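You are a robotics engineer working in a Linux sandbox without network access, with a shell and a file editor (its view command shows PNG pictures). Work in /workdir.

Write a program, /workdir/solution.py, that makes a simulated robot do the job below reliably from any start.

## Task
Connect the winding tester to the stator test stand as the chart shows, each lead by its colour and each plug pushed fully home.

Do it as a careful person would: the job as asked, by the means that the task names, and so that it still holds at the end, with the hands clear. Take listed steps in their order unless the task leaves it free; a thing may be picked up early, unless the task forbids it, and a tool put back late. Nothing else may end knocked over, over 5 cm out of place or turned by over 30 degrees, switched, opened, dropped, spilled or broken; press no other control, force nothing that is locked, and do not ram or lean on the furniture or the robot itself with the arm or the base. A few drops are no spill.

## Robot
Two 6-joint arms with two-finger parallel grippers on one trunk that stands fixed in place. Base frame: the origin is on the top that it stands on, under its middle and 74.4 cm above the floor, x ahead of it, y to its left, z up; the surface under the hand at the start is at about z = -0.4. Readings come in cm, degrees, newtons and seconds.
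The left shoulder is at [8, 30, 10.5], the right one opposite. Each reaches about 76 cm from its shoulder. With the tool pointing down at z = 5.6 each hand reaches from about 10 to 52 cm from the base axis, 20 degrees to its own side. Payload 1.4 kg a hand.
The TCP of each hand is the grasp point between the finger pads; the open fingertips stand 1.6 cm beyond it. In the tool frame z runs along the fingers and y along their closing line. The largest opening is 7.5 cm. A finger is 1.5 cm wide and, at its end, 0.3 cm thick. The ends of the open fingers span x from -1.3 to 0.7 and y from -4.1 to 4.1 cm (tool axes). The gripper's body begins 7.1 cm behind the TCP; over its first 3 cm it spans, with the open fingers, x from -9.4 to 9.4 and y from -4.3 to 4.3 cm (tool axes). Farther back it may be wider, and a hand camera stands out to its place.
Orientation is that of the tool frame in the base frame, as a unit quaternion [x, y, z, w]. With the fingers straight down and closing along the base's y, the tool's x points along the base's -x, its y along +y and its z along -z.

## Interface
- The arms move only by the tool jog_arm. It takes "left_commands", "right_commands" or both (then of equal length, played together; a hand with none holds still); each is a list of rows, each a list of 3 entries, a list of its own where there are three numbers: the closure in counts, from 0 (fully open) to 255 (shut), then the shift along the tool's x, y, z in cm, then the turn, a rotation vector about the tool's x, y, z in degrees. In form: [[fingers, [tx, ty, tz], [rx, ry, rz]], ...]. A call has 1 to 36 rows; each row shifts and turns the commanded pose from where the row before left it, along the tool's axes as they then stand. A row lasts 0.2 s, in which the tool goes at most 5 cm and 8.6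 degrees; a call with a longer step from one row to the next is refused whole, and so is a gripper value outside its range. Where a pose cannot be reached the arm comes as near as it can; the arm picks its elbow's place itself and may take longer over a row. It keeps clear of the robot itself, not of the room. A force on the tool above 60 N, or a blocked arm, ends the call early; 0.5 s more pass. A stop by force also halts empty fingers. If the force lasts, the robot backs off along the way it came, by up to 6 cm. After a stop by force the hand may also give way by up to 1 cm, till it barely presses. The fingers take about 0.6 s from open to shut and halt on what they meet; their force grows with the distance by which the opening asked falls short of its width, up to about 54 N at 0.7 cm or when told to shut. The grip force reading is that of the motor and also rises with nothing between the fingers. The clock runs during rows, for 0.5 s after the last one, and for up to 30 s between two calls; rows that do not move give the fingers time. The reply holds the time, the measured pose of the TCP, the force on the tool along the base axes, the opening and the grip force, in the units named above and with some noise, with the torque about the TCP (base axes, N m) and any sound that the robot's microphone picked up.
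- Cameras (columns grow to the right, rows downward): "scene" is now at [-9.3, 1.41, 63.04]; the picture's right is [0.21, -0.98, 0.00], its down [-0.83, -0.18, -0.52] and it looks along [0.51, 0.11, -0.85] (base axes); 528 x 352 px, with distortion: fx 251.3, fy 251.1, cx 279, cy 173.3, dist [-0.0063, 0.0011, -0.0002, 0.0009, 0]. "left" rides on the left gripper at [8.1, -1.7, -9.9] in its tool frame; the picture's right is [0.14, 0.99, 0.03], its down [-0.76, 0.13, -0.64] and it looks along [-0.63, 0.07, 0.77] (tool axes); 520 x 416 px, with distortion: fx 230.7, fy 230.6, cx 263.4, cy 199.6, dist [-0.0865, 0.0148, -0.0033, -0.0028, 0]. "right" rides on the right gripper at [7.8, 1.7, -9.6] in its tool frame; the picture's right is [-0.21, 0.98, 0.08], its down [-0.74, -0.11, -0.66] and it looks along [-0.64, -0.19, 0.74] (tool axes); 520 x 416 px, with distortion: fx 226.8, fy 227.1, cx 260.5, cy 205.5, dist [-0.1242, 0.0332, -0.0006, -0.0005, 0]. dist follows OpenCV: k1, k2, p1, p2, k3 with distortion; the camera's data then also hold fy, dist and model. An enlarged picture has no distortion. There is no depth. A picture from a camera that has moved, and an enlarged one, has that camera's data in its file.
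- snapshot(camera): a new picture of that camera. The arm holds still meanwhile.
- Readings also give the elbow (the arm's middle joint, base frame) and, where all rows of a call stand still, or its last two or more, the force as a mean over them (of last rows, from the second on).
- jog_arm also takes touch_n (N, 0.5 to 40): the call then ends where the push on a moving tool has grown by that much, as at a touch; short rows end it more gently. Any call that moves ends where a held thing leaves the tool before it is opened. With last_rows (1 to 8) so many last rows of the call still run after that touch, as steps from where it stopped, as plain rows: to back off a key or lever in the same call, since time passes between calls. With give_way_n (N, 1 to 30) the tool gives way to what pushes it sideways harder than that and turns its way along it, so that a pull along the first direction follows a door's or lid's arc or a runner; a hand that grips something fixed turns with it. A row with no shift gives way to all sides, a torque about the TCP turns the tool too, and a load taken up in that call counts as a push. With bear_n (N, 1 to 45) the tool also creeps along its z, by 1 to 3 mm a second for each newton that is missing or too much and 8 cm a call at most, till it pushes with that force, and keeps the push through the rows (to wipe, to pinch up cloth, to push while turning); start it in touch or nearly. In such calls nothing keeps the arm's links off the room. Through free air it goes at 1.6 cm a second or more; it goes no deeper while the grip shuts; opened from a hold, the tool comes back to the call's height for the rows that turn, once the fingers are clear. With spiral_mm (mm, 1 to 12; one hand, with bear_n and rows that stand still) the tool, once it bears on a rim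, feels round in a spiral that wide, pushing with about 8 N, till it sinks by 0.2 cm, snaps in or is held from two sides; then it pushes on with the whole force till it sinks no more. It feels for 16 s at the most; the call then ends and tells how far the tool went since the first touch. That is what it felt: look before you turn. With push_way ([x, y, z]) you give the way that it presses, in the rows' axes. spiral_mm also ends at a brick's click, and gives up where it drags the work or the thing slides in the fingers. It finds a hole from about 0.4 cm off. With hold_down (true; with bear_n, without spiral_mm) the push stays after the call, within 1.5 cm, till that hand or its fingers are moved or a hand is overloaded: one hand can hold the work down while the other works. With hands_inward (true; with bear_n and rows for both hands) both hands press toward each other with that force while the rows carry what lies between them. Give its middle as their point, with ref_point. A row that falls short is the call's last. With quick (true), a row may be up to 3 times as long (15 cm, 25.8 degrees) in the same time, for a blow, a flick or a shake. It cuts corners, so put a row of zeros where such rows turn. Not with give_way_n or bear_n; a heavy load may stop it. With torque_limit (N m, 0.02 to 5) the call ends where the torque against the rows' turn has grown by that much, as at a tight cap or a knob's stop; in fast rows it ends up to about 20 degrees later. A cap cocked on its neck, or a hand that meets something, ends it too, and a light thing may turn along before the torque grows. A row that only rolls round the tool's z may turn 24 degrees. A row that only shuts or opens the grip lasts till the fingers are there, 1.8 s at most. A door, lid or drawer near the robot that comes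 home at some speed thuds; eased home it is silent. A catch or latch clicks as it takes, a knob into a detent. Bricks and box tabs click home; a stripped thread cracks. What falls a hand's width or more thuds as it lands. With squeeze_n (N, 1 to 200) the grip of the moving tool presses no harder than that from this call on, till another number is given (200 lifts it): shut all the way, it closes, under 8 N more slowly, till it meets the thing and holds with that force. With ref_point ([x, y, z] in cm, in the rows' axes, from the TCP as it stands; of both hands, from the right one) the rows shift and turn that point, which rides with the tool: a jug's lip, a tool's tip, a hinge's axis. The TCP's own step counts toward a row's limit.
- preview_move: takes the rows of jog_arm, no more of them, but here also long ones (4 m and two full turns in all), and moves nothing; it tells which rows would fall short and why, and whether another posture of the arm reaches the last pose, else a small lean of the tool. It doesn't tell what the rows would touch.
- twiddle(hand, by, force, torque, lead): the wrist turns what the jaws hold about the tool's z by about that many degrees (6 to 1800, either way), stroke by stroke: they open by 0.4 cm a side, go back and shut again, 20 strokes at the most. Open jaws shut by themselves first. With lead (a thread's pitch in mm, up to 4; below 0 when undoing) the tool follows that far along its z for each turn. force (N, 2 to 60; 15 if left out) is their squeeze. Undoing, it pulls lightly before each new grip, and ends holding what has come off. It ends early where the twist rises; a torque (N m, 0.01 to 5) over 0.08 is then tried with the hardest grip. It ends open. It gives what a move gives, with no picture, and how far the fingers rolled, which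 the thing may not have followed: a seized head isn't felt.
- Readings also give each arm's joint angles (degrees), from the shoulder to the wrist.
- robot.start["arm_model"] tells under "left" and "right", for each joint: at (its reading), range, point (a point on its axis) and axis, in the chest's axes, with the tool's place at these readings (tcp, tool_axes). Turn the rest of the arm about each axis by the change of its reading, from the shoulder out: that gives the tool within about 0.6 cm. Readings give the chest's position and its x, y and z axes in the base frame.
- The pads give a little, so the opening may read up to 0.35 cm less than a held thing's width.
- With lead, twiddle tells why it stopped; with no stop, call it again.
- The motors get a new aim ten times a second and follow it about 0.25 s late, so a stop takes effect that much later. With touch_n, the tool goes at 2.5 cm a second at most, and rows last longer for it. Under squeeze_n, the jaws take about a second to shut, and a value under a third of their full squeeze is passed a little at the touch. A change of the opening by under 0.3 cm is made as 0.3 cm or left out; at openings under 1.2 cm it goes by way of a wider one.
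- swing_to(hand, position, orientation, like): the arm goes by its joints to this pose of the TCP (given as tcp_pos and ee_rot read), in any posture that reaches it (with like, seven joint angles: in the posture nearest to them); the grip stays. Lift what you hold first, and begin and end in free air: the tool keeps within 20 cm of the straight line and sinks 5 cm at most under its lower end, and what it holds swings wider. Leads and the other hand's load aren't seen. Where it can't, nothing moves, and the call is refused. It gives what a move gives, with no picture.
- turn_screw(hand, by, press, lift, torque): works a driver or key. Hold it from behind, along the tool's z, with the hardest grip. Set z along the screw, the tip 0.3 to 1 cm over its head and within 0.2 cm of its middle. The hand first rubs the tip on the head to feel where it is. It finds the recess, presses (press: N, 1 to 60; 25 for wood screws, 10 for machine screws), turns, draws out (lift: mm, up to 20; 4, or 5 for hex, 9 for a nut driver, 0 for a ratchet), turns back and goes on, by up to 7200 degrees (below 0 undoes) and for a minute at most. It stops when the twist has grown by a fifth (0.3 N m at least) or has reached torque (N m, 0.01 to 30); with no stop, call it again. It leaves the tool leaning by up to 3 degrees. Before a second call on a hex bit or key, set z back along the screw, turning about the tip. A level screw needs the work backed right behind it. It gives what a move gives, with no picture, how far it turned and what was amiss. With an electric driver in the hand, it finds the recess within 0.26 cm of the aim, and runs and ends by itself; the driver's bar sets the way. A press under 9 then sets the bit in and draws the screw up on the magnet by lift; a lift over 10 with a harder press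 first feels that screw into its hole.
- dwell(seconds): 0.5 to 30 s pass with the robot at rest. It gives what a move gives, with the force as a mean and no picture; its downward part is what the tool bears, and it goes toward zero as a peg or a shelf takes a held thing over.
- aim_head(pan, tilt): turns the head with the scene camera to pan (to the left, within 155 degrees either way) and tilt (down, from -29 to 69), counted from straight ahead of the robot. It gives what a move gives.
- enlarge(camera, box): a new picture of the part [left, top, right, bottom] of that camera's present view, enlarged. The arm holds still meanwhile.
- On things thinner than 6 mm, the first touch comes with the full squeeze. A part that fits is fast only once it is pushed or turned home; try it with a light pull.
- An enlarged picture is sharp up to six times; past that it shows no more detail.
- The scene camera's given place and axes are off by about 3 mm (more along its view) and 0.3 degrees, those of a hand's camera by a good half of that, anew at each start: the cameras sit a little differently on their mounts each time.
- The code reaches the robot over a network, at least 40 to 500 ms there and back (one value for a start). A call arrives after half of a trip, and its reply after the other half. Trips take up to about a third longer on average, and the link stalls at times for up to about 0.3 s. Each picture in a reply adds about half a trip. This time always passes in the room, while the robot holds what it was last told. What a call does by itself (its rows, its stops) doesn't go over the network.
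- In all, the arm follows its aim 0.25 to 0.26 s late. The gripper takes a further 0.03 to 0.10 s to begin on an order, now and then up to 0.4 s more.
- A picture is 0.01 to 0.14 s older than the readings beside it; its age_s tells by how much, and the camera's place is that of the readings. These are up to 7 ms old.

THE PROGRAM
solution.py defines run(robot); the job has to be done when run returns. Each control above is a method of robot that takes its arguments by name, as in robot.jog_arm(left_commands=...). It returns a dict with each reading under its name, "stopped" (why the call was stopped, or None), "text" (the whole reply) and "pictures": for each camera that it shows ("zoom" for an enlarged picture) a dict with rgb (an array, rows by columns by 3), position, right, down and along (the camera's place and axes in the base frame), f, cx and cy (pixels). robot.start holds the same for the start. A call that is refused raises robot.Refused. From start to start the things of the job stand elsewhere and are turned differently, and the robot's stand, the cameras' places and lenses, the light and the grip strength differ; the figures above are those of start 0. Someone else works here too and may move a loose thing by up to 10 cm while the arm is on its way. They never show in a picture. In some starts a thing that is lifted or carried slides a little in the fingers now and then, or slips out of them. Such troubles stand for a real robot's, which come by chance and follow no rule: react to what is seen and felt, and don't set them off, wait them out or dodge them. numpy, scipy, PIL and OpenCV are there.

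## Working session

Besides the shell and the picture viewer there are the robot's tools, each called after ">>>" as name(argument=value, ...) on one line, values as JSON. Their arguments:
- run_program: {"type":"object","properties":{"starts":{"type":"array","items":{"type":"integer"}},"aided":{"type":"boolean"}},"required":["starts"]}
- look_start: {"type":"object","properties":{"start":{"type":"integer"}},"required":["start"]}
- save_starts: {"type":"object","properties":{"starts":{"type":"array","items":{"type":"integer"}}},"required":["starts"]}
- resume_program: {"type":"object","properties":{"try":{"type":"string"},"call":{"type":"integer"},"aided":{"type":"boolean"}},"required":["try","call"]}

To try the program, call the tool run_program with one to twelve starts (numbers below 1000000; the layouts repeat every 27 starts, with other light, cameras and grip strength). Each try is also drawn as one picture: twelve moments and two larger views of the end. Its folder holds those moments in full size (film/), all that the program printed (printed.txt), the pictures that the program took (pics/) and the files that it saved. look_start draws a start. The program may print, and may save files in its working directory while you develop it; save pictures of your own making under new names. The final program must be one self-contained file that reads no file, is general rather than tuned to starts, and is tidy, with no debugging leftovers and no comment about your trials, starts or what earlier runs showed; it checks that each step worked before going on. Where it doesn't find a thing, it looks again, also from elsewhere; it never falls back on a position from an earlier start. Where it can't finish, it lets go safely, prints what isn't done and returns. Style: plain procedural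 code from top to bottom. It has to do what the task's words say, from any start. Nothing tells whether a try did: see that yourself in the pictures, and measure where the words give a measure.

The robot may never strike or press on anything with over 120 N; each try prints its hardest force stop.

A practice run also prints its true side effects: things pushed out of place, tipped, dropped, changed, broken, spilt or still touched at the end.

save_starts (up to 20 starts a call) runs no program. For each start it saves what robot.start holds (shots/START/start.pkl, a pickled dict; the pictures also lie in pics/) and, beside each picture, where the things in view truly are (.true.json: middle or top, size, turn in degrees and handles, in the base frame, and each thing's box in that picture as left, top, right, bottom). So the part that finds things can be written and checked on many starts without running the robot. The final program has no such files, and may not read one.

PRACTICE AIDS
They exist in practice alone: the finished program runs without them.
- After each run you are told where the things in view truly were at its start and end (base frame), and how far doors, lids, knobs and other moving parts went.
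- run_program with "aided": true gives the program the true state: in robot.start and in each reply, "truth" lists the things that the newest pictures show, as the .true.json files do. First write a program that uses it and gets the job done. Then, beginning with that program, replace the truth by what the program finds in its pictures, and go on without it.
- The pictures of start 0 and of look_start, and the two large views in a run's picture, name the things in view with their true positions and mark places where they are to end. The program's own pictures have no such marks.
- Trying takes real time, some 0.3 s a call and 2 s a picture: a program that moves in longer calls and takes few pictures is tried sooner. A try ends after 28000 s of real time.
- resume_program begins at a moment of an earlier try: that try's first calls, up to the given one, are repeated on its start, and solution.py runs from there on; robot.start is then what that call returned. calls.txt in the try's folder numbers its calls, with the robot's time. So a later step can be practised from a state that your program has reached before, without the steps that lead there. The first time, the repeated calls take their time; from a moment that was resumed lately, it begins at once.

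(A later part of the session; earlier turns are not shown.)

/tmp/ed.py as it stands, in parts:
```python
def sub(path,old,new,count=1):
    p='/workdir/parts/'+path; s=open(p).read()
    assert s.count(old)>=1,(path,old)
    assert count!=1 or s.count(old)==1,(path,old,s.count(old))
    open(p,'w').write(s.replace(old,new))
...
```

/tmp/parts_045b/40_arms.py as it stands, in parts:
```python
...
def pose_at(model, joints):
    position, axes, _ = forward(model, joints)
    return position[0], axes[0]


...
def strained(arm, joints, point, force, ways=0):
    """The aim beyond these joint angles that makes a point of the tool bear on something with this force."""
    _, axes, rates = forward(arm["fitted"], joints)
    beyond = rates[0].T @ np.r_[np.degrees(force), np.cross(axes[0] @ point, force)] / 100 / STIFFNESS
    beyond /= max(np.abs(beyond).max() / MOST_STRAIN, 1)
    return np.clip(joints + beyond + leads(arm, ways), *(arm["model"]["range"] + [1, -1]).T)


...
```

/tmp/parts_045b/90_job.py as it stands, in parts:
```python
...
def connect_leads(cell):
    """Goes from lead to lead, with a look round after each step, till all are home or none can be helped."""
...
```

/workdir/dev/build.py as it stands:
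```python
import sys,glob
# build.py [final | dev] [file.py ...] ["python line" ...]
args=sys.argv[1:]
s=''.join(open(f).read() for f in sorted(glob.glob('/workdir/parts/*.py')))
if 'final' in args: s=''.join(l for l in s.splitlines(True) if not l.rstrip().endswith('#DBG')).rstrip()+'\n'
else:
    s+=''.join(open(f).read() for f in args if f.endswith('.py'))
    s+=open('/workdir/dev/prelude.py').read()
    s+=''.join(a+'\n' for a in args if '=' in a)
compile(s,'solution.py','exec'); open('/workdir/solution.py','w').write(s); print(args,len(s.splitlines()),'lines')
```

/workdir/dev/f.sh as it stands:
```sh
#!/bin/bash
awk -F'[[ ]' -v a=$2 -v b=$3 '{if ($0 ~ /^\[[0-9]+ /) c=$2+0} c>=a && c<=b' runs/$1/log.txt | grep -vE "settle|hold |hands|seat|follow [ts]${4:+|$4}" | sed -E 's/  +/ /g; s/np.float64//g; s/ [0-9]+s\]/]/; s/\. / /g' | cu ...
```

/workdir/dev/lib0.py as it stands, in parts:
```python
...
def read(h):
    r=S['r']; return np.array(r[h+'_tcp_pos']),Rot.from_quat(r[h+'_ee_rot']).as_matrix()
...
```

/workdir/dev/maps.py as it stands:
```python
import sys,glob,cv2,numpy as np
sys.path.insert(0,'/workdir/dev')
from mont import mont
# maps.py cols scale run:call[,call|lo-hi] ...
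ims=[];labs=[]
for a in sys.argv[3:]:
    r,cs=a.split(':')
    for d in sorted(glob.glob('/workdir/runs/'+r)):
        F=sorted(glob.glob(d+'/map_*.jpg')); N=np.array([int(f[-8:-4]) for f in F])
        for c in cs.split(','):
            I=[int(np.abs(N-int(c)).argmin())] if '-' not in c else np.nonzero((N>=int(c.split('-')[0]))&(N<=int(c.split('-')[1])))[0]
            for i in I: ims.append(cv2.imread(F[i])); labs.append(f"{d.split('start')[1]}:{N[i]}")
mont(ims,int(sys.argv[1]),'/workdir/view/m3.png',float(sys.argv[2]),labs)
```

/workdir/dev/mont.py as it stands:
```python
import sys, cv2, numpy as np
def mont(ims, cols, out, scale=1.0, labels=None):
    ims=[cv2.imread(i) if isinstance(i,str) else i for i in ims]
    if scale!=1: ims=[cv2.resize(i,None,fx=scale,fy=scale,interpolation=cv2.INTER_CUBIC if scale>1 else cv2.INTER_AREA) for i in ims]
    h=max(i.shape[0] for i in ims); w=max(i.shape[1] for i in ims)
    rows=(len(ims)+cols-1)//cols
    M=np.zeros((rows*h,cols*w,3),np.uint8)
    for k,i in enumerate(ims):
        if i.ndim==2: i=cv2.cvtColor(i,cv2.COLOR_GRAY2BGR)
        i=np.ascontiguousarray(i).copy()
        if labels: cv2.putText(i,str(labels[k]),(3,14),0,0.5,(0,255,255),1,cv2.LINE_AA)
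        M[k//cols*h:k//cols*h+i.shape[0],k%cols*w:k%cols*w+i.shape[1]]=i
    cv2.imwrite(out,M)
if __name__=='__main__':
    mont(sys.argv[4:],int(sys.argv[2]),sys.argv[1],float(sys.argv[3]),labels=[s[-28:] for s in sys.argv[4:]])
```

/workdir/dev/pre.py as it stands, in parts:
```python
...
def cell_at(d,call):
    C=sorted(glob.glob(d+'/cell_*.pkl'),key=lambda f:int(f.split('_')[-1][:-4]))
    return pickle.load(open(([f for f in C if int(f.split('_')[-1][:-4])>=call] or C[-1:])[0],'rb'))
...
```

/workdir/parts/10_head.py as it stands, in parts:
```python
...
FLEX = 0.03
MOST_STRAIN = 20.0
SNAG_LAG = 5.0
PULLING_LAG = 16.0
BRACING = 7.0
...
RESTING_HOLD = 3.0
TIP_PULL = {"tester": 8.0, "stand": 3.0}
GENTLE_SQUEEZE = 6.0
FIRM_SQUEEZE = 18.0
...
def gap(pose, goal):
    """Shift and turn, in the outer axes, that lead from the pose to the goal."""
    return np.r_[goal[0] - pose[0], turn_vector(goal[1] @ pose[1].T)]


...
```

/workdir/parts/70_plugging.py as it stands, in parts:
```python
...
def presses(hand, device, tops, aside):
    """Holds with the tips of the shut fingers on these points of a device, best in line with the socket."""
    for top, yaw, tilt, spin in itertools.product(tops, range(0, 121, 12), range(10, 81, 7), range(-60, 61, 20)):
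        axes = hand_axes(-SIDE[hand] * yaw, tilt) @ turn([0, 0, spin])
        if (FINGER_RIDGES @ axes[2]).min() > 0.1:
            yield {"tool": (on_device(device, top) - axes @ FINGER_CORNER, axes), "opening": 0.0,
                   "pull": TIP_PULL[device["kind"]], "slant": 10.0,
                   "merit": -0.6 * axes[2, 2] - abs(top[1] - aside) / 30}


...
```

```bash
cd /workdir && dev/f.sh 046_start80 55 110 'travel|ready' | cut -c1-170
```

```text
[55] sight green 2.00 0 0 off [-0.41 -0.57 0.2 ] [-1.34 -1.69 -3.1 ] 0.85
[56] drive r 5 q [-20 22 98 62 88 76.] lead [ 0.57 -1.3 1.19 -0.67 0.62 1.06] tcp [39.79, -36.79, 4.22] F [4.0, -2.4, 0.7] w 3.57
[57] drive r 5 q [-19 22 99 62 88 76.] lead [ 0.44 -1.39 1 0.13 0.09 -0.09] tcp [39.74, -36.63, 4.12] F [4.9, -2.6, 0.4] w 3.57
[58] drive r 5 q [-19 22 98 62 88 76.] lead [ 0.09 -1.87 0.25 -0.13 0.01 -0 ] tcp [39.75, -36.68, 4.2] F [1.3, -0.4, -3.2] w 3.57
[59] sight green 0.80 0 0 off [-0.04 0.01 0.12] [-2.63 -1.63 -0.49] 0.86
[60] drive r 8 q [-19 22 102 57 88 77.] lead [ 0.5 0.74 0.82 -0.5 0.53 0.56] tcp [39.75, -36.69, 2.16] F [0.9, -0.6, 2.4] w 2.58
[61] drive r 5 q [-19 22 102 57 88 77.] lead [ 0.45 -0.31 0.19 -0.06 0.11 0 ] tcp [39.8, -36.55, 2.22] F [-3.2, -0.1, -0.7] w 2.58
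[62] sight green 0.50 0 0 off [-0.14 0.04 0.07] [-3.05 -2.36 0.06] 0.85
[62] rel [-0.03 0.07 0.34] -2.52 [-3.2, -0.1, -0.7]
[63] drive r 4 q [-19 22 102 57 88 77.] lead [ 0.44 -0.31 0.18 -0.08 0.11 0.01] tcp [39.79, -36.54, 2.22] F [-2.2, 0.2, 0.0] w 1.26
[64] drive r 3 q [-19 20 98 62 88 77.] lead [ 0.14 -1.03 -0.8 1.33 -0.02 -0.03] tcp [39.92, -36.68, 5.1] F [0.5, 0.4, -2.6] w 1.26
[65] drive r 2 q [-19 19 94 68 88 77.] lead [ 0.07 -0.96 -1 1.28 -0 -0.13] tcp [39.79, -36.59, 7.8] F [-0.3, -0.2, -2.0] w 1.26
[66] drive r 4 q [-19 19 94 69 88 77.] lead [ 0.13 -0.98 -0.85 0.57 -0.02 -0.13] tcp [39.57, -36.55, 7.87] F [-1.1, 0.0, -3.1] w 1.26
[66] spot [ 32 -36 0.52] -90.00 0.75 1.00
[67] drive r 2 q [-19 18 90 73 88 77.] lead [-0 -1.29 -0.55 1.17 0 -0.01] tcp [39.83, -36.63, 9.89] F [0.7, 0.0, -2.0] w 1.26
[68] drive r 2 q [-20 13 90 77 88 76.] lead [-0.41 -0.78 0.83 0.52 -0.62 -0.9 ] tcp [38.08, -36.38, 12.63] F [4.5, 0.1, 1.5] w 1.26
[69] drive r 2 q [-22 6 100 76 87 71.] lead [-0.43 -0.84 0.81 -0.8 -0.78 -1 ] tcp [33.63, -35.51, 12.27] F [3.1, -0.1, 2.4] w 1.26
[70] drive r 2 q [-23 3 108 72 86 69.] lead [-0.36 0.16 0.99 -1.54 -0.68 -0.73] tcp [31.6, -35.02, 9.99] F [0.4, 1.2, 1.6] w 1.26
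[71] drive r 1 q [-23 4 112 67 86 69.] lead [-0.18 0.34 0.76 -1.3 -0.45 -0.35] tcp [31.49, -34.98, 7.51] F [0.1, -0.1, 2.2] w 1.26
[72] drive r 4 q [-23 6 117 61 86 69.] lead [-0.17 0.21 1.22 -1.21 -0.59 -0.5 ] tcp [31.6, -35.04, 4.79] F [-0.2, -0.1, 2.3] w 1.26
[73] drive r 3 q [-23 9 120 55 86 68.] lead [-0.16 0.09 1.53 -1.89 -0.72 -0.36] tcp [31.62, -35.08, 2.22] F [-0.8, 0.6, 3.2] w 1.26
[74] drive r 3 q [-23 9 121 54 86 68.] lead [ 0.03 0.15 1.36 -1.62 -0.41 -0.08] tcp [31.63, -35.09, 2.2] F [2.1, -1.5, 6.1] w 1.32
[75] drive r 16 q [ 5 6 127 53 128 97.] lead [ 0.05 1.91 1.13 -0.2 0.14 1.33] tcp [31.32, -34.53, 1.34] F [-2.9, 0.5, 8.7] w 1.35
[75] pivot -2.62 19.94 pad [-0.25 0.03 0.26] grip 5.10 1.35
[76] drive r 2 q [ 5 6 127 53 128 97.] lead [ 0.06 -0.28 0.18 -0.12 0.07 -0 ] tcp [31.31, -34.53, 1.38] F [-1.3, 1.2, 0.8] w 1.35
[77] drive r 4 q [ 5 6 127 53 128 97.] lead [ 0.07 -0.31 0.23 0.25 -0.04 -0.02] tcp [31.49, -34.55, 1.39] F [-0.7, 0.4, -0.8] w 1.65
[77] parted 1.60 1.65 0.10
[78] drive r 4 q [ 5 6 127 53 128 97.] lead [ 0.07 -0.27 0.26 0.23 -0.05 -0.02] tcp [31.51, -34.55, 1.42] F [1.0, 1.6, -0.2] w 1.26
[78] rel [-0.03 -0 0.69] 40.44 [1.0, 1.6, -0.2]
[79] held green [0.71 0.05 0.06] 0.83 [-0.29 -0.05 0.3 ]
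[79] pitch 1.70 7.83 9.52
[79] sits True -0.25 0.31 2.26
[80] drive r 3 q [ 5 2 124 59 128 97.] lead [-0.09 -0.94 -0.63 1.43 0.01 0 ] tcp [31.82, -34.47, 4.33] F [-0.2, 0.0, -3.0] w 1.26
[81] drive r 2 q [ 5 0 119 65 128 97.] lead [ 0.01 -1 -0.69 1.55 0.01 0.01] tcp [31.78, -34.52, 7.02] F [0.3, 0.6, -2.1] w 1.26
[82] drive r 4 q [ 5 0 119 66 128 97.] lead [ 0.01 -0.98 -0.72 0.7 0.01 0.02] tcp [31.43, -34.55, 7.04] F [-0.6, 0.6, -3.2] w 1.26
[83] drive r 2 q [ 6 -5 119 69 128 97.] lead [ 0.58 -0.51 0.73 1.58 -0.22 1.05] tcp [30.12, -34.56, 8.99] F [2.4, -1.1, 1.5] w 1.26
[84] drive r 2 q [ 7 -14 120 78 128 99.] lead [ 0.52 -0.23 0.55 1.69 -0.35 1.07] tcp [26.52, -34.59, 11.9] F [2.7, -1.6, 0.6] w 1.26
[85] drive r 2 q [ 10 -16 119 82 128 98.] lead [ 0.97 0.06 -0.53 0.33 -0.46 -0.3 ] tcp [25.54, -33.39, 13.03] F [-2.3, -1.7, -2.5] w 1.26
[86] drive r 2 q [ 18 -11 114 79 127 92.] lead [ 0.39 -0.06 -0.62 -0.52 -0.81 -0.96] tcp [28.52, -29.75, 13.31] F [-2.5, -2.8, -2.0] w 1.26
[87] drive r 2 q [ 24 -6 109 75 126 86.] lead [ 0.53 0.22 -0.69 -0.6 -0.76 -1.16] tcp [31.05, -25.72, 13.54] F [-2.4, -1.9, -3.2] w 1.26
[88] drive r 2 q [ 30 -2 105 72 125 80.] lead [ 0.53 0.63 -0.88 -0.46 -0.58 -1.02] tcp [32.87, -21.24, 13.67] F [-2.1, -2.8, -2.0] w 1.26
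[89] drive r 2 q [ 37 3 100 69 124 75.] lead [ 0.41 0.19 -0.46 -0.79 -0.68 -0.69] tcp [34.08, -16.5, 13.62] F [-3.0, -3.4, -2.0] w 1.26
[90] drive r 2 q [ 42 6 97 65 123 70.] lead [ 0.46 0.94 -1.38 -0.34 -0.74 -0.84] tcp [34.42, -11.86, 13.46] F [-2.8, -3.2, -2.1] w 1.26
[91] drive r 2 q [ 48 10 93 62 122 64.] lead [ 0.44 1.21 -1.62 -0.11 -0.58 -0.41] tcp [34.18, -7.04, 13.29] F [-3.4, -5.2, -2.7] w 1.26
[92] drive r 2 q [ 54 14 89 59 122 60.] lead [ 0.36 0.97 -1.12 -0.51 -0.51 -0.83] tcp [33.35, -2.17, 13.09] F [-2.9, -4.9, -2.0] w 1.26
[93] drive r 2 q [ 59 18 85 57 121 55.] lead [ 0.41 1.08 -1.2 -0.65 -0.48 -0.78] tcp [31.9, 2.33, 12.76] F [-2.9, -6.1, -2.6] w 1.26
[94] drive r 2 q [ 55 23 85 50 120 51.] lead [-0.2 0.63 0.5 -1.79 -0.95 -1.12] tcp [35.33, 2.75, 9.95] F [-0.8, -1.0, 0.5] w 1.26
[95] drive r 2 q [ 51 28 86 43 118 46.] lead [-0.04 0.85 0.51 -1.52 -0.69 -0.78] tcp [38.89, 2.18, 6.72] F [-0.2, 0.6, 2.8] w 1.26
[96] held green [-0.03 0.02 0.01] 0.68 [-0.21 -0.08 0.3 ]
[96] pitch 0.10 8.46 9.72
[96] sits True -0.21 0.30 2.36
[98] drive r 4 q [ 49 29 89 38 117 46.] lead [-0.24 1.23 0.29 -0.86 -0.59 -0.52] tcp [39.53, 1.84, 4.5] F [-1.0, 0.5, 2.8] w 1.26
[100] drive r 9 q [ 49 30 88 38 117 45.] lead [-0.42 1.14 -1.03 0.83 -0.85 -0.5 ] tcp [40.13, 2.14, 4.54] F [-4.9, -4.1, -0.5] w 1.26
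[101] line [-0.13 -0.32 -0.09]
[102] drive r 8 q [ 49 30 87 38 117 45.] lead [-0.27 1.39 -1.41 1.14 -0.52 -0.36] tcp [40.32, 2.5, 4.69] F [-4.8, -5.3, -1.9] w 1.26
[103] line [0.04 0.09 0.1 ]
[104] drive r 7 q [ 48 32 84 39 116 43.] lead [-0.45 1.42 -1.27 0.32 -0.25 -0.35] tcp [41.3, 2.39, 4.6] F [-6.7, -5.7, -0.4] w 1.26
[104] FED green tester right [-0.85 -0 0.1 ]
[106] drive r 33 q [ 48 33 84 37 118 44.] lead [-1.13 -1.71 0.69 -3.85 1.11 0.13] tcp [42.36, 2.45, 4.53] F [-0.5, 6.0, 0.7] w 1.26
[107] PUSH green tester 5 [1.19 0.01 0.08] [ 0.1 -0.05 -0.23] [-1.1 -1.7 -0.7] first [0.19 0.02 0.05]
[108] SAYS heard: snap
[108] drive r 27 q [ 47 34 82 39 117 43.] lead [-1.48 0.23 1.85 -2.31 -0.06 0.06] tcp [42.65, 2.36, 4.47] F [-1.2, 5.7, 6.8] w 1.26
[109] PUSH green tester 5 [1.49 0 0.04] [-0.02 -0.04 0.08] [-1.1 -0.4 -0.3] first [0.19 0.02 0.05]
[109] SNAP green tester 5x2
[110] drive r 2 q [ 47 34 82 38 117 43.] lead [-0.08 -0.24 0.05 0.07 0.11 -0 ] tcp [42.58, 2.45, 4.53] F [-1.8, -0.7, -0.6] w 1.26
[110] PLUGGED green tester True
```

```bash
cd /workdir && ls runs/045_start76/cell_*; cat > dev/r2.py <<'E'

import pickle
FROM=['']
def run(robot):
    cell=pickle.load(open('/workdir/runs/'+FROM[0]+'.pkl','rb')); cell['robot']=robot
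    cell['devices']['tester']['slides']=True
    connect_leads(cell)
E
python3 dev/build.py dev/r2.py 'MAXR[0]=6' 'FROM[0]="045_start76/cell_180"'
```

```text
runs/045_start76/cell_180.pkl
runs/045_start76/cell_257.pkl
runs/045_start76/cell_299.pkl
runs/045_start76/cell_394.pkl
runs/045_start76/cell_471.pkl
runs/045_start76/cell_514.pkl
runs/045_start76/cell_542.pkl
runs/045_start76/cell_60.pkl
runs/045_start76/cell_632.pkl
runs/045_start76/cell_692.pkl
['dev/r2.py', 'MAXR[0]=6', 'FROM[0]="045_start76/cell_180"'] 2365 lines
```

>>> resume_program(try="045_start76", call=180)

```text
start 76: the program ran to its end; ended at 981 s after 426 calls; force stops 0; side effects: none; picture: runs/047_start76/film.png
truly, at the start (base frame, cm): red test lead middle [39.5, 1.3, -0.3]; red plug middle [49.0, 25.6, -0.1], turned 150.0 degrees; red plug middle [32.6, -23.5, -0.1], turned -97.0 degrees; yellow test lead middle [21.4, 6.7, -0.5]; yellow plug middle [25.2, 30.3, -0.1], turned -35.0 degrees; yellow plug middle [14.8, -16.0, -0.1], turned -91.0 degrees; blue test lead middle [36.7, -14.8, -0.5]; blue plug middle [44.6, 9.5, -0.1], turned -120.0 degrees; blue plug middle [30.7, -40.2, -0.1], turned -21.0 degrees; black test lead middle [30.9, -5.2, -0.5]; black plug middle [31.0, 19.7, -0.1], turned -130.0 degrees; black plug middle [20.2, -27.4, -0.1], turned -95.0 degrees; green test lead middle [32.1, -10.4, -0.3]; green plug middle [36.4, 13.8, -0.1], turned -108.0 degrees; green plug middle [22.8, -31.9, -0.1], turned -129.0 degrees; stator test stand middle [45.6, -25.8, 6.1], turned -113.0 degrees
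truly, at the end (base frame, cm): red test lead middle [34.9, 0.5, 1.2]; red plug middle [43.0, 11.0, 3.0], turned -81.0 degrees; red plug middle [44.2, -18.4, 3.0], turned 67.0 degrees; yellow test lead middle [21.4, 6.7, -0.5]; yellow plug middle [25.2, 30.4, -0.1], turned -35.0 degrees; yellow plug middle [14.8, -16.0, -0.1], turned -91.0 degrees; blue test lead middle [29.6, -9.8, 0.7]; blue plug middle [43.5, 2.8, 3.0], turned -87.0 degrees; blue plug middle [40.2, -25.6, 3.0], turned -119.0 degrees; black test lead middle [30.9, -5.2, -0.5]; black plug middle [31.0, 19.8, -0.1], turned 174.0 degrees; black plug middle [20.2, -27.4, -0.1], turned -96.0 degrees; green test lead middle [33.1, -10.1, -0.4]; green plug middle [36.3, 15.0, -0.1], turned -8.0 degrees; green plug middle [23.3, -32.1, -0.1], turned -126.0 degrees; phase separator middle [29.7, 50.9, 3.9], turned -105.0 degrees
```

```bash
cd /workdir && grep -E "== |bear|PUSH|SNAP|!!|follow t" runs/047_start76/log.txt | cut -c1-130; dev/f.sh 045_start76 475 506 'travel|ready|sight'; python3 dev/maps.py 2 0.7 045_start76:471,514
```

```text
[1 0s] follow tester (0, 0) [47.23  3.84 -9.11] {'calls': 1, 'pics': 1, 'marks': 48, 'kept': 48, 'good': 48, 'med': 0.002}
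[10 0s] == PLUG red tester left left fwd
[56 340s] bear 3.00 [-0.74 -0.12 -0.82] [6.7, 1.6, 27.1]
[56 340s] !! p-0
[67 354s] bear 5.00 [-0.75 -0.08 -0.78] [0.1, -3.1, 23.2]
[69 360s] PUSH red tester 5 [1.1  0.02 0.16] [-0.06 -0.15 -0.04] [-2.6 -2.6  0.2] first [-0.06  0.06 -0.11]
[71 367s] PUSH red tester 5 [ 1.19 -0.03 -0.16] [ 0.03  0.04 -0.1 ] [-2.2 -0.4  0.3] first [-0.06  0.06 -0.11]
[73 373s] PUSH red tester 5 [ 1.26 -0.05 -0.13] [ 0.05  0.   -0.1 ] [-2.  -0.7  0.4] first [-0.06  0.06 -0.11]
[75 380s] PUSH red tester 5 [ 1.35 -0.05 -0.15] [ 0.04  0.01 -0.15] [-2.1 -0.5  0.5] first [-0.06  0.06 -0.11]
[77 387s] PUSH red tester 5 [ 1.46 -0.04 -0.15] [ 0.1   0.06 -0.26] [-2.4 -0.6  0.6] first [-0.06  0.06 -0.11]
[79 393s] PUSH red tester 5 [ 1.56 -0.03 -0.12] [ 0.16  0.04 -0.78] [-2.5 -0.9  0.8] first [-0.06  0.06 -0.11]
[79 393s] SNAP red tester 5x6
[81 396s] bear 3.00 [-0.59 -0.15 -0.86] [-3.2, -2.0, 23.4]
[91 417s] follow tester (0, 0) [ 47.41   3.97 -10.51] {'calls': 91, 'pics': 29, 'marks': 48, 'kept': 45, 'good': 45, 'med': 0.002,
[102 417s] == PLUG blue stand right right fwd
[147 498s] bear 3.00 [-0.19 -0.05 -0.39] [0.8, -1.8, 14.4]
[147 498s] !! p30
[157 514s] PUSH blue stand 5 [ 0.73  0.02 -0.21] [ 0.12 -0.2  -0.39] [28.8 -0.5  0.2] first [ 0.23 -0.02 -0.02]
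[159 520s] PUSH blue stand 5 [ 1.09  0.   -0.16] [ 0.48  0.23 -0.49] [29.4 -0.5  1.1] first [ 0.23 -0.02 -0.02]
[161 527s] PUSH blue stand 5 [ 1.22  0.07 -0.26] [ 0.37  0.18 -0.64] [29.6  0.2  1. ] first [ 0.23 -0.02 -0.02]
[163 534s] PUSH blue stand 5 [ 1.36  0.1  -0.27] [ 0.48  0.25 -0.97] [29.8  0.2  1.2] first [ 0.23 -0.02 -0.02]
[165 540s] PUSH blue stand 5 [ 1.45  0.11 -0.29] [ 0.6   0.26 -0.98] [29.6  0.1  1.2] first [ 0.23 -0.02 -0.02]
[167 547s] PUSH blue stand 5 [ 1.53  0.12 -0.31] [ 0.48  0.19 -0.54] [29.7  0.3  1.2] first [ 0.23 -0.02 -0.02]
[167 547s] !! slid 5 1.70
[169 550s] !! stuck 5
[178 570s] follow tester (0, 0) [ 47.41   3.97 -10.5 ] {'calls': 178, 'pics': 57, 'marks': 48, 'kept': 45, 'good': 45, 'med': 0.00
[185 570s] == AGAIN blue stand short left
[208 622s] bear 3.00 [ 0.19 -0.18 -0.27] [1.5, 1.0, 0.4]
[208 622s] !! P-30
[211 624s] bear 5.00 [ 0.17 -0.18 -0.27] [2.3, -5.7, 1.5]
[213 630s] PUSH blue stand 5 [ 1.68 -0.33 -0.46] [0.2  0.2  0.25] [-32.4  -1.4   0. ] first [ 1.2  -0.02 -0.  ]
[215 636s] PUSH blue stand 5 [ 1.82 -0.42 -0.64] [ 0.02 -0.03  0.04] [-32.1  -0.3  -0.2] first [ 1.2  -0.02 -0.  ]
[217 643s] PUSH blue stand 5 [ 1.97 -0.48 -0.7 ] [-0.02 -0.01  0.03] [-32.3  -0.1  -0.4] first [ 1.2  -0.02 -0.  ]
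[217 643s] SNAP blue stand 5x3
[219 646s] bear 3.00 [ 0.15 -0.16 -0.3 ] [3.3, -2.1, 0.5]
[229 666s] follow tester (0, 0) [ 47.4    3.96 -10.51] {'calls': 229, 'pics': 77, 'marks': 48, 'kept': 45, 'good': 45, 'med': 0.00
[238 666s] == PLUG blue tester left left fwd
[293 761s] bear 3.00 [-0.19  0.26  0.38] [-3.0, -1.2, 1.4]
[299 773s] !! hold missed
[312 794s] PUSH blue tester 5 [1.07 0.02 0.06] [ 0.31 -0.22 -0.22] [-2.5 -2.3  0.8] first [0.26 0.   0.01]
[313 796s] !! stuck 5
[320 808s] follow tester (0, 0) [ 47.77   3.94 -10.63] {'calls': 320, 'pics': 100, 'marks': 48, 'kept': 42, 'good': 42, 'med': 0.0
[327 808s] == AGAIN blue tester short left
[352 872s] bear 3.00 [-0.42 -0.43 -1.14] [4.8, 0.7, 29.2]
[352 872s] !! p-0
[355 874s] bear 5.00 [-0.46 -0.41 -1.08] [2.7, -0.6, 25.7]
[357 880s] PUSH blue tester 5 [1.35 0.01 0.  ] [0.06 0.03 0.05] [-1.9  0.   0.4] first [1.2  0.01 0.01]
[359 886s] PUSH blue tester 5 [1.54 0.01 0.01] [ 0.01 -0.04  0.01] [-2.1 -0.1  0.4] first [1.2  0.01 0.01]
[361 893s] PUSH blue tester 5 [1.69 0.01 0.01] [-0.01  0.   -0.02] [-1.7 -0.   0.3] first [1.2  0.01 0.01]
[361 893s] SNAP blue tester 5x3
[363 896s] bear 3.00 [-0.56 -0.12  0.4 ] [-3.1, -0.8, 2.0]
[377 922s] follow tester (0, 0) [ 47.78   3.94 -10.63] {'calls': 377, 'pics': 122, 'marks': 48, 'kept': 42, 'good': 42, 'med': 0.0
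[392 922s] == PLUG green tester right right fwd
[404 956s] !! slip 5.60
[410 964s] !! SNAG [ 2. -2. -1.  2. -5.  0.]
[419 979s] follow tester (0, 0) [45.15  2.6   2.23] {'calls': 419, 'pics': 139, 'marks': 48, 'kept': 42, 'good': 42, 'med': 0.003,
[475] == PLUG green tester right right fwd
[476] drive r 25 q [ 54 46 55 55 80 -20.] lead [-0.22 0.77 -0.57 0.06 -0.15 -0.45] tcp [36.09, 12.9, 6.55] F [2.0, 2.7, 1.3] w 3.60
[478] drive r 6 q [ 53 47 59 50 80 -22.] lead [-0.39 1.4 0.6 -0.77 -0.72 -0.54] tcp [36.58, 12.92, 3.9] F [-0.1, 1.3, 2.0] w 3.60
[479] drive r 5 q [ 53 47 59 50 80 -21.] lead [-0.11 1.47 0.07 -0.15 0.09 -0.1 ] tcp [36.55, 12.94, 3.91] F [-0.6, -0.7, 0.8] w 3.60
[480] drive r 5 q [ 53 47 59 50 80 -21.] lead [-0.12 1.37 0.02 -0.11 0.2 0 ] tcp [36.46, 12.93, 3.48] F [-2.6, -3.8, -0.3] w 3.60
[482] drive r 7 q [ 53 47 64 43 81 -20.] lead [-0.15 1.8 0.49 0.18 -0.19 0.61] tcp [36.88, 13.13, 1.57] F [1.5, 1.1, 3.2] w 2.60
[483] drive r 5 q [ 53 47 64 43 81 -20.] lead [-0.31 1.84 0.09 1.63 -1.55 0.11] tcp [36.99, 13.01, 1.53] F [-1.8, -3.3, 1.0] w 2.62
[484] drive r 5 q [ 53 47 64 43 81 -20.] lead [-0.16 1.88 -0.03 1.66 -1.54 -0.11] tcp [36.89, 13.07, 1.54] F [-2.3, -3.6, 1.8] w 2.62
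[486] drive r 4 q [ 53 47 64 43 81 -20.] lead [ 0.15 1.9 -0.05 1.82 -1.65 0.09] tcp [37.2, 12.93, 1.57] F [-0.4, -0.1, 2.0] w 1.54
[486] gentle 0.25 5.40
[486] !! wide 0.25
[487] drive r 4 q [ 53 47 64 44 81 -20.] lead [ 0.13 1.76 -0.03 1.36 -1.04 0.09] tcp [36.92, 12.88, 1.41] F [-1.4, -2.1, 1.9] w 2.63
[488] drive r 5 q [ 53 47 64 44 81 -21.] lead [ 0.43 1.76 -1.57 1.73 -1.2 -0.35] tcp [36.63, 12.93, 1.37] F [-5.5, -6.8, -0.3] w 2.63
[489] drive r 5 q [ 53 47 64 44 81 -21.] lead [ 0.49 1.88 -1.59 1.64 -1.33 0.1 ] tcp [36.61, 12.89, 1.4] F [-5.7, -7.5, -1.4] w 2.63
[490] drive r 5 q [ 53 48 63 45 80 -21.] lead [ 0.48 1.59 -0.83 0.9 -1.23 -0 ] tcp [36.58, 12.91, 1.47] F [-6.2, -8.4, -1.5] w 2.63
[491] rel [-0.35 -0.43 0.87] 24.99 [-6.2, -8.4, -1.5]
[492] drive r 4 q [ 53 48 63 45 81 -21.] lead [ 0.5 1.6 -0.72 1.1 -2.23 0.4 ] tcp [36.95, 12.83, 1.55] F [-1.8, -4.6, 0.0] w 1.38
[492] !! slip 5.00
[493] drive r 3 q [ 53 48 62 46 82 -22.] lead [ 0.11 -0.34 -1.87 1.98 0.02 0.16] tcp [37.01, 12.73, 2.1] F [-1.2, -2.6, -2.1] w 1.38
[494] drive r 3 q [ 54 48 53 55 82 -21.] lead [-0.14 0.41 -2.3 2.1 0 0.28] tcp [36.68, 12.85, 5.65] F [-3.0, -4.9, -3.4] w 1.38
[495] drive r 4 q [ 53 48 53 56 82 -23.] lead [-0.09 0.43 -1.99 1.5 -0.01 1.48] tcp [36.74, 12.7, 5.78] F [-1.8, -3.8, 0.1] w 1.24
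[495] spot [28 12 0.24] 90.00 0.69 1.00
[496] drive r 2 q [ 54 49 47 60 82 -24.] lead [-0.14 1.49 -1.34 2.11 -0.1 1.7 ] tcp [37.16, 13.06, 7.73] F [-4.6, -7.6, -4.6] w 1.25
[497] drive r 2 q [ 54 49 45 64 83 -26.] lead [ 1.28 -2.56 1.13 1.53 -2.33 2 ] tcp [36.63, 12.2, 7.81] F [9.9, 6.7, -0.3] w 1.26
[498] drive r 2 q [ 56 40 62 56 84 -30.] lead [ 2.27 -2.45 -0.1 4.29 -5.64 2.3 ] tcp [33.92, 11.15, 7.97] F [10.9, 5.5, -1.1] w 1.27
[498] !! SNAG [ 2 -2 -0 4 -6 2.]
[499] drive r 5 q [ 54 49 46 63 82 -23.] lead [-0.71 1.8 -0.27 -0.83 -0.41 0.4 ] tcp [36.22, 12.66, 8.27] F [0.9, 1.4, 1.9] w 1.25
[500] drive r 2 q [ 54 49 46 62 83 -23.] lead [-0.16 0.71 -0.64 0.81 0.11 -0.1 ] tcp [36.24, 12.83, 8.1] F [2.1, 4.6, 2.4] w 1.24
[501] drive r 4 q [ 54 48 53 56 82 -23.] lead [-0.08 -0.53 0.96 -0.64 0.21 0 ] tcp [36.34, 13.03, 5.41] F [4.5, 7.0, 1.8] w 1.24
[502] drive r 4 q [ 54 48 60 49 83 -23.] lead [-0.12 0.44 0.71 -0.82 0.13 -0 ] tcp [36.23, 12.89, 2.62] F [2.6, 4.0, 1.8] w 1.24
[503] drive r 2 q [ 54 48 62 47 83 -23.] lead [-0.17 1.3 0.86 -1.59 0.11 -0.1 ] tcp [36.04, 12.71, 1.6] F [2.7, 4.8, 5.8] w 1.24
[504] drive r 4 q [ 54 48 62 47 82 -23.] lead [-0.2 1.29 0.97 -1.68 0.22 -0.1 ] tcp [36.0, 12.75, 1.64] F [-0.6, -0.1, -0.1] w 2.62
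[505] drive r 8 q [ 54 48 51 59 83 -23.] lead [ 0.27 0.63 -1.66 1.11 0.44 0.31] tcp [35.75, 12.53, 6.06] F [-3.3, -4.8, -2.6] w 2.62
[505] SETBACK green
[506] drive r 19 q [-30 -23 98 72 90 -2.] lead [0.19 0.5 0.2 0.87 0.69 0.99] tcp [25.84, -41.8, 24.59] F [0.6, -0.3, 2.5] w 2.62
```

View /workdir/view/m3.png

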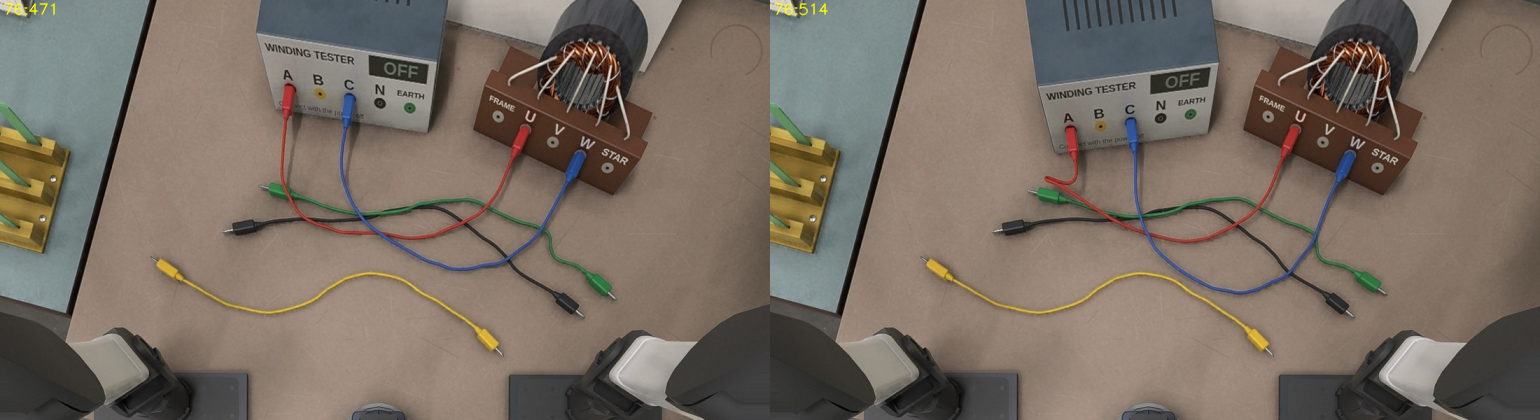

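```bash
cd /workdir && dev/f.sh 047_start76 289 299 'travel|ready|sight' ; dev/f.sh 047_start76 350 368 'travel|ready|sight'; grep -E "SAYS" runs/047_start76/log.txt | grep -v snap | cut -c1-600;  grep -E "SAYS" runs/04[345]_*/log.txt | grep -v snap | cut -c1-250 | head -20
```

```text
[290] drive r 20 q [17 48 49 42 45 1.] lead [ 0.09 1.16 -1.31 -1.02 -0.84 0.67] tcp [55.87, -2.32, 13.53] F [-9.0, -2.1, -1.6] w 0.00
[291] drive r 9 q [17 48 57 34 45 2.] lead [-0.29 -0.4 1.3 -1.63 -0.47 0.49] tcp [56.17, -2.47, 10.82] F [5.1, 2.0, 2.1] w 0.00
[291] pinch [ 0.11 -0.01 0.62]
[292] drive r 4 q [17 48 57 34 45 1.] lead [-0.29 -0.41 1.31 -1.62 -0.48 0.5 ] tcp [56.18, -2.47, 10.82] F [5.9, 0.9, 2.1] w 0.00
[293] SAYS stopped in row 24 (right hand): the arm was blocked (hand on something outside); the commanded pose is now the measured one
[293] STOPPED right stopped in row 24 (right hand): the arm was blocked (hand on something outside); the commanded pose is now the measured one
[293] bear 3.00 [-0.19 0.26 0.38] [-3.0, -1.2, 1.4]
[294] drive r 2 q [17 47 58 33 44 2.] lead [ 0.01 0.09 0.14 -0.29 0.19 -0.1 ] tcp [55.93, -2.15, 10.69] F [-6.5, -1.1, 0.4] w 0.00
[295] drive r 4 q [17 47 58 33 44 2.] lead [ 0.01 0.09 0.14 -0.29 0.19 -0.1 ] tcp [55.93, -2.15, 10.69] F [-7.7, -1.8, -0.3] w 0.00
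[296] drive r 6 q [17 49 50 42 44 2.] lead [ 0.02 0.14 -1.45 0.27 -0.09 -0 ] tcp [55.7, -2.26, 12.93] F [-9.2, -2.8, -2.2] w 0.00
[297] drive r 16 q [-27 -21 94 75 93 1.] lead [-3.19 -1.72 3.55 -1.61 -2.6 -2.16] tcp [26.21, -41.21, 25.45] F [0.3, 1.3, 1.9] w 0.00
[298] drive r 7 q [-24 -18 92 79 97 4.] lead [-2.31 -1.1 1.47 -1.51 -2.38 -1.26] tcp [26.09, -40.72, 24.73] F [-2.9, -0.7, -4.9] w 0.00
[299] drive r 7 q [-30 -26 99 72 91 -3.] lead [-3.82 -1.28 2.79 -3.01 -4.67 -2.17] tcp [24.87, -41.71, 24.89] F [2.5, 0.1, 4.2] w 0.00
[299] gauge right [-3.06 -1.19 2.13 -2.26 -3.53 -1.71] [0.75 0.09 0.66 0.75 1.15 0.45]
[350] drive r 10 q [16 49 54 36 45 1.] lead [-0.31 0.36 1.17 -1.48 -1.11 0.94] tcp [56.63, -2.95, 10.79] F [2.0, 1.4, 2.8] w 0.00
[350] pinch [ 0.13 -0.36 0.58]
[351] drive r 4 q [16 49 54 36 45 1.] lead [-0.31 0.35 1.18 -1.46 -1.12 0.94] tcp [56.64, -2.95, 10.79] F [2.6, 0.7, 1.0] w 0.00
[352] drive r 23 q [17 50 56 37 46 1.] lead [ 0.8 11.44 7.32 18.3 13.37 -3.55] tcp [56.02, -2.93, 9.12] F [4.8, 0.7, 29.2] w 0.00
[352] bear 3.00 [-0.42 -0.43 -1.14] [4.8, 0.7, 29.2]
[352] !! p-0
[355] drive r 3 q [17 50 56 37 45 1.] lead [ 1.2 10.53 7.01 18.36 10.96 -2.87] tcp [55.99, -2.9, 9.18] F [2.7, -0.6, 25.7] w 0.00
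[355] bear 5.00 [-0.46 -0.41 -1.08] [2.7, -0.6, 25.7]
[356] drive l 26 q [ 36 21 106 17 105 27.] lead [-0.04 1.1 -1.25 -2.5 2.45 -0.84] tcp [44.6, 5.27, 3.66] F [-8.6, 5.0, -0.6] w 1.21
[357] PUSH blue tester 5 [1.35 0.01 0 ] [0.06 0.03 0.05] [-1.9 0 0.4] first [1.2 0.01 0.01]
[358] drive l 26 q [ 36 21 105 17 105 27.] lead [-0.02 1.11 -1.31 -2.39 2.69 -1 ] tcp [44.79, 5.2, 3.66] F [-7.6, 4.0, -0.3] w 1.21
[359] PUSH blue tester 5 [1.54 0.01 0.01] [ 0.01 -0.04 0.01] [-2.1 -0.1 0.4] first [1.2 0.01 0.01]
[360] SAYS heard: snap
[360] drive l 26 q [ 35 22 105 17 105 27.] lead [-0.04 1.08 -1.15 -2.8 2.65 -0.76] tcp [44.93, 5.18, 3.67] F [-7.6, 5.4, -1.5] w 1.21
[361] PUSH blue tester 5 [1.69 0.01 0.01] [-0.01 0 -0.02] [-1.7 -0 0.3] first [1.2 0.01 0.01]
[361] SNAP blue tester 5x3
[362] drive l 2 q [ 36 22 105 17 105 27.] lead [-0.11 0.6 -0.61 -1.82 1.38 -0.35] tcp [44.91, 5.19, 3.66] F [-4.3, 2.8, 0.2] w 1.21
[363] SAYS stopped in row 3 (right hand): the arm was blocked (hand on something outside); the commanded pose is now the measured one
[363] STOPPED right stopped in row 3 (right hand): the arm was blocked (hand on something outside); the commanded pose is now the measured one
[363] bear 3.00 [-0.56 -0.12 0.4 ] [-3.1, -0.8, 2.0]
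[364] drive l 2 q [ 36 22 105 17 105 27.] lead [0 0 0 0 0 0.] tcp [44.88, 5.21, 3.69] F [-1.4, 0.2, 0.5] w 1.21
[365] drive r 2 q [17 48 56 36 44 1.] lead [-0.01 0.04 -0.08 0.1 0.01 -0 ] tcp [55.92, -2.58, 10.72] F [-3.5, 0.0, 0.5] w 0.00
[366] drive r 4 q [17 48 56 36 44 1.] lead [-0.01 0.04 -0.08 0.1 0.01 -0 ] tcp [55.92, -2.58, 10.72] F [-3.5, -0.5, 0.4] w 0.00
[367] drive r 6 q [17 49 46 46 45 1.] lead [ 0.04 0.06 -0.93 -0.3 -0.21 0 ] tcp [55.63, -2.75, 13.82] F [-10.7, -3.3, -4.2] w 0.00
[368] drive r 16 q [-27 -22 95 75 94 1.] lead [-3.37 -0.89 3.1 -1.91 -3.1 -2.41] tcp [25.84, -41.33, 25.27] F [0.4, -0.1, 1.2] w 0.00
[293 761s] SAYS stopped in row 24 (right hand): the arm was blocked (hand on something outside); the commanded pose is now the measured one
[363 896s] SAYS stopped in row 3 (right hand): the arm was blocked (hand on something outside); the commanded pose is now the measured one
runs/044_start64/log.txt:[292 440s] SAYS right hand out of reach, approached as far as the arm can: row 18 (row 18: the arm would meet the robot's body; short by 0.3 cm and 3.0 degrees)
runs/044_start64/log.txt:[563 834s] SAYS stopped in row 1 (right hand): the force on the tool passed its limit at 69 N (the readings are from after the stop); the commanded pose is now the measured one
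runs/044_start78/log.txt:[1346 2708s] SAYS right hand out of reach, approached as far as the arm can: row 1 (row 1: joint 4 at its end (1 is at the shoulder); short by 0.4 cm and 0.0 degrees)
runs/045_start78/log.txt:[978 1786s] SAYS right hand out of reach, approached as far as the arm can: row 1 (row 1: joint 4 at its end (1 is at the shoulder); short by 0.6 cm and 0.0 degrees)
```

```bash
cd /workdir && cat > /tmp/t3.py <<'E'
exec(open('/workdir/dev/pre.py').read())
import re
cell=cell_at('runs/045_start76',180)
R=[]
for f in sorted(glob.glob('/workdir/runs/04[1-7]_*/log.txt')):
    for l in open(f):
        m=re.search(r'^\[(\d+) .*drive ([lr]) \d+ q \[(.*?)\] lead \[(.*?)\]',l)
        if m:
            q=np.array(m[3].split(),float); d=np.array(m[4].split(),float)
            if abs(d).max()>10:
                a=cell['left' if m[2]=='l' else 'right']['model']; g=gap(pose_at(a,q),pose_at(a,q+d))
                R.append((round(np.linalg.norm(g[:3]),1),round(np.linalg.norm(g[3:]),1),abs(d).max(),f.split('/')[-2],m[1]))
for k in range(3):
    print([tuple(map(str,r)) for r in sorted(R,key=lambda r:-r[k])[:8]])
E
python3 /tmp/t3.py; grep -l "blocked" runs/*/log.txt | tr '\n' ' '
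```

```text
[('19.9', '37.4', '18.3', '047_start76', '352'), ('19.7', '31.9', '19.47', '042_start41', '1097'), ('19.7', '31.8', '20.23', '042_start41', '1151'), ('19.7', '37.1', '19.1', '044_start71', '425'), ('19.7', '33.6', '20.51', '045_start76', '331'), ('19.5', '32.3', '20.04', '042_start41', '953'), ('19.5', '33.2', '19.96', '044_start60', '445'), ('19.5', '33.2', '20.15', '044_start60', '878')]
[('19.9', '37.4', '18.3', '047_start76', '352'), ('19.7', '37.1', '19.1', '044_start71', '425'), ('17.9', '36.7', '19.07', '042_start49', '920'), ('18.5', '36.4', '18.81', '047_start76', '56'), ('18.5', '36.3', '18.67', '047_start76', '81'), ('17.9', '36.2', '18.71', '044_start71', '695'), ('18.6', '35.8', '18.36', '047_start76', '355'), ('17.5', '35.1', '19.38', '044_start71', '867')]
[('18.7', '34.4', '20.58', '044_start71', '634'), ('19.7', '33.6', '20.51', '045_start76', '331'), ('18.5', '32.1', '20.49', '041_start57', '973'), ('18.8', '32.0', '20.35', '044_start68', '900'), ('19.4', '33.0', '20.27', '047_start76', '147'), ('19.7', '31.8', '20.23', '042_start41', '1151'), ('18.8', '31.3', '20.16', '044_start68', '1037'), ('19.5', '33.2', '20.15', '044_start60', '878')]
runs/020_start5/log.txt runs/021_start23/log.txt runs/023_start3/log.txt runs/047_start76/log.txt 
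```

```bash
cd /workdir && python3 - <<'E'
exec(open('/workdir/dev/ed.py').read())
sub('10_head.py','TIP_PULL = {"tester": 8.0, "stand": 3.0}\n','TIP_PULL = 6.0\n')
sub('10_head.py','MOST_STRAIN = 20.0\n','MOST_STRAIN = 20.0\nMOST_GIVE = 17.0\n')
sub('70_plugging.py','''"pull": TIP_PULL[device["kind"]], "slant": 10.0,
                   "merit"''','''"pull": TIP_PULL, "slant": 10.0, "merit"''')
sub('40_arms.py','beyond /= max(np.abs(beyond).max() / MOST_STRAIN, 1)','beyond /= max(np.abs(beyond).max() / MOST_STRAIN, np.linalg.norm(rates[0, :3] @ beyond) / MOST_GIVE, 1)')
E
python3 dev/lint.py; for r in 041 042 043 044 045; do python3 dev/sum.py $r | sed -E 's/<([0-9]+):laid>/L/g; s/<[0-9]+:rolled[^>]*>/R/g' | awk -v r=$r -F'|' '{for(i=2;i<=NF;i++) if ($i ~ /wide|SNAG/) print r, substr($1,4,3), $i}'; done | cut -c1-150
```

```text
unused ['run'] dups []
long []
041 35   457 red>s llfw <469:slip 4.40> <471:SNAG [-0 4 -5 4 -0 0.]> SETB 
041 35   1260 gre>t rrfw <1271:wide 0.21> <1277:slip 4.20> <1306:SNAG [-0 -2 1 6 6 2.]> <1307:not held> L SETB 
041 45   1100 blu>t llfw <1110:wide 0.18> <1116:slip 4.40> SETB 
041 49   514 gre>t rrfw <526:slip -5.10> <534:SNAG [ 3 -3 0 5 -6 0.]> SETB 
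041 57   514 red>s rrfw <525:wide 0.62> <531:slip -5.70> <612:slid 5 0.40> <614:slid 5 0.40> <615:stuck 4> <616:no hold None> <622:slid 4 0.50> <624:s
041 57   1474 gre>s llfw <1490:SNAG [-0 3 -7 5 -0 -0.]> SETB 
041 57   1664 gre>s lldi <1703:slid 5 0.40> <1705:NO PANEL {'cal> <1714:NO PANEL {'cal> L <1720:SNAG [-0 -1 -6 6 0 -0.]> SETB(l6f1) <1737:no way green
042 41   598 gre>t rrfw <610:slip 6.00> <618:SNAG [ 3 -4 1 1 -5 1.]> SETB 
042 41   636 gre>t rrfw <647:slip 3.20> <655:SNAG [ 2 -4 2 5 -8 3.]> SETB 
042 41   675 gre>t rrfw <686:wide 0.24> <718:SNAG [-1 -2 1 5 6 1.]> <719:not held> L <724:SNAG [ 2 0 -2 -5 -6 -1.]> SETB 
042 41   1300 gre>s rrfw <1312:slip 5.60> <1321:SNAG [ 1 -2 -0 7 2 -0.]> SETB 
042 49   431 gre>t rrfw <443:slip -4.90> <452:SNAG [ 2 -2 -1 4 -8 1.]> SETB 
042 49   579 gre>s llfw <599:SNAG [ 0 3 -5 3 1 2.]> SETB 
043 56   695 yel>s llfw <713:SNAG [-0 3 -6 3 0 1.]> SETB 
043 62   317 gre>s lldi <332:SNAG [ 0 -5 6 -5 1 1.]> <333:not held> L <334:SNAG [ 0 -5 7 -5 1 1.]> <336:SNAG [-0 -3 9 -5 0 0.]> SETB 
043 62   512 red>s llfw <528:SNAG [-0 -3 8 -2 -0 0.]> SETB 
044 54   867 yel>s rrfw R <878:wide 0.40> R <884:slip -2.50> SETB
044 58   333 TUG blue right 39. -12. 1. <341:SNAG [ 3 -1 1 1 -7 1.]> <343:tugged 0.34> SETB <355:no way blue 1> 
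044 68   64 gre>t rrfw <75:wide 0.17> <79:slip 3.60> s5x6 
044 70   706 bla>t rrfw <712:sloped 0.80> <717:wide 0.12> s9x5 
044 96   502 red>t llfw <512:wide 0.25> <518:slip -3.90> s5x4 
044 96   836 yel>s rrfw <870:SNAG [-2 -1 1 -2 -3 -5.]> <871:not held> L SETB 
045 72   483 TUG blue left 29. 2. 1. <491:SNAG [ 2 2 -1 2 -5 3.]> <493:tugged 0.35> <505:no way blue 1> 
045 76   475 gre>t rrfw <486:wide 0.25> <492:slip 5.00> <498:SNAG [ 2 -2 -0 4 -6 2.]> SETB 
045 80   340 TUG green left 32. -1. 1. <348:SNAG [ 2 -1 2 8 -3 3.]> <350:tugged 0.60> 
```

```bash
cd /workdir && cp -r parts /tmp/parts_048 && python3 dev/build.py; df -h /workdir | tail -1
```

```text
[] 2356 lines
/dev/vda        252G   23G   59G  28% /
```

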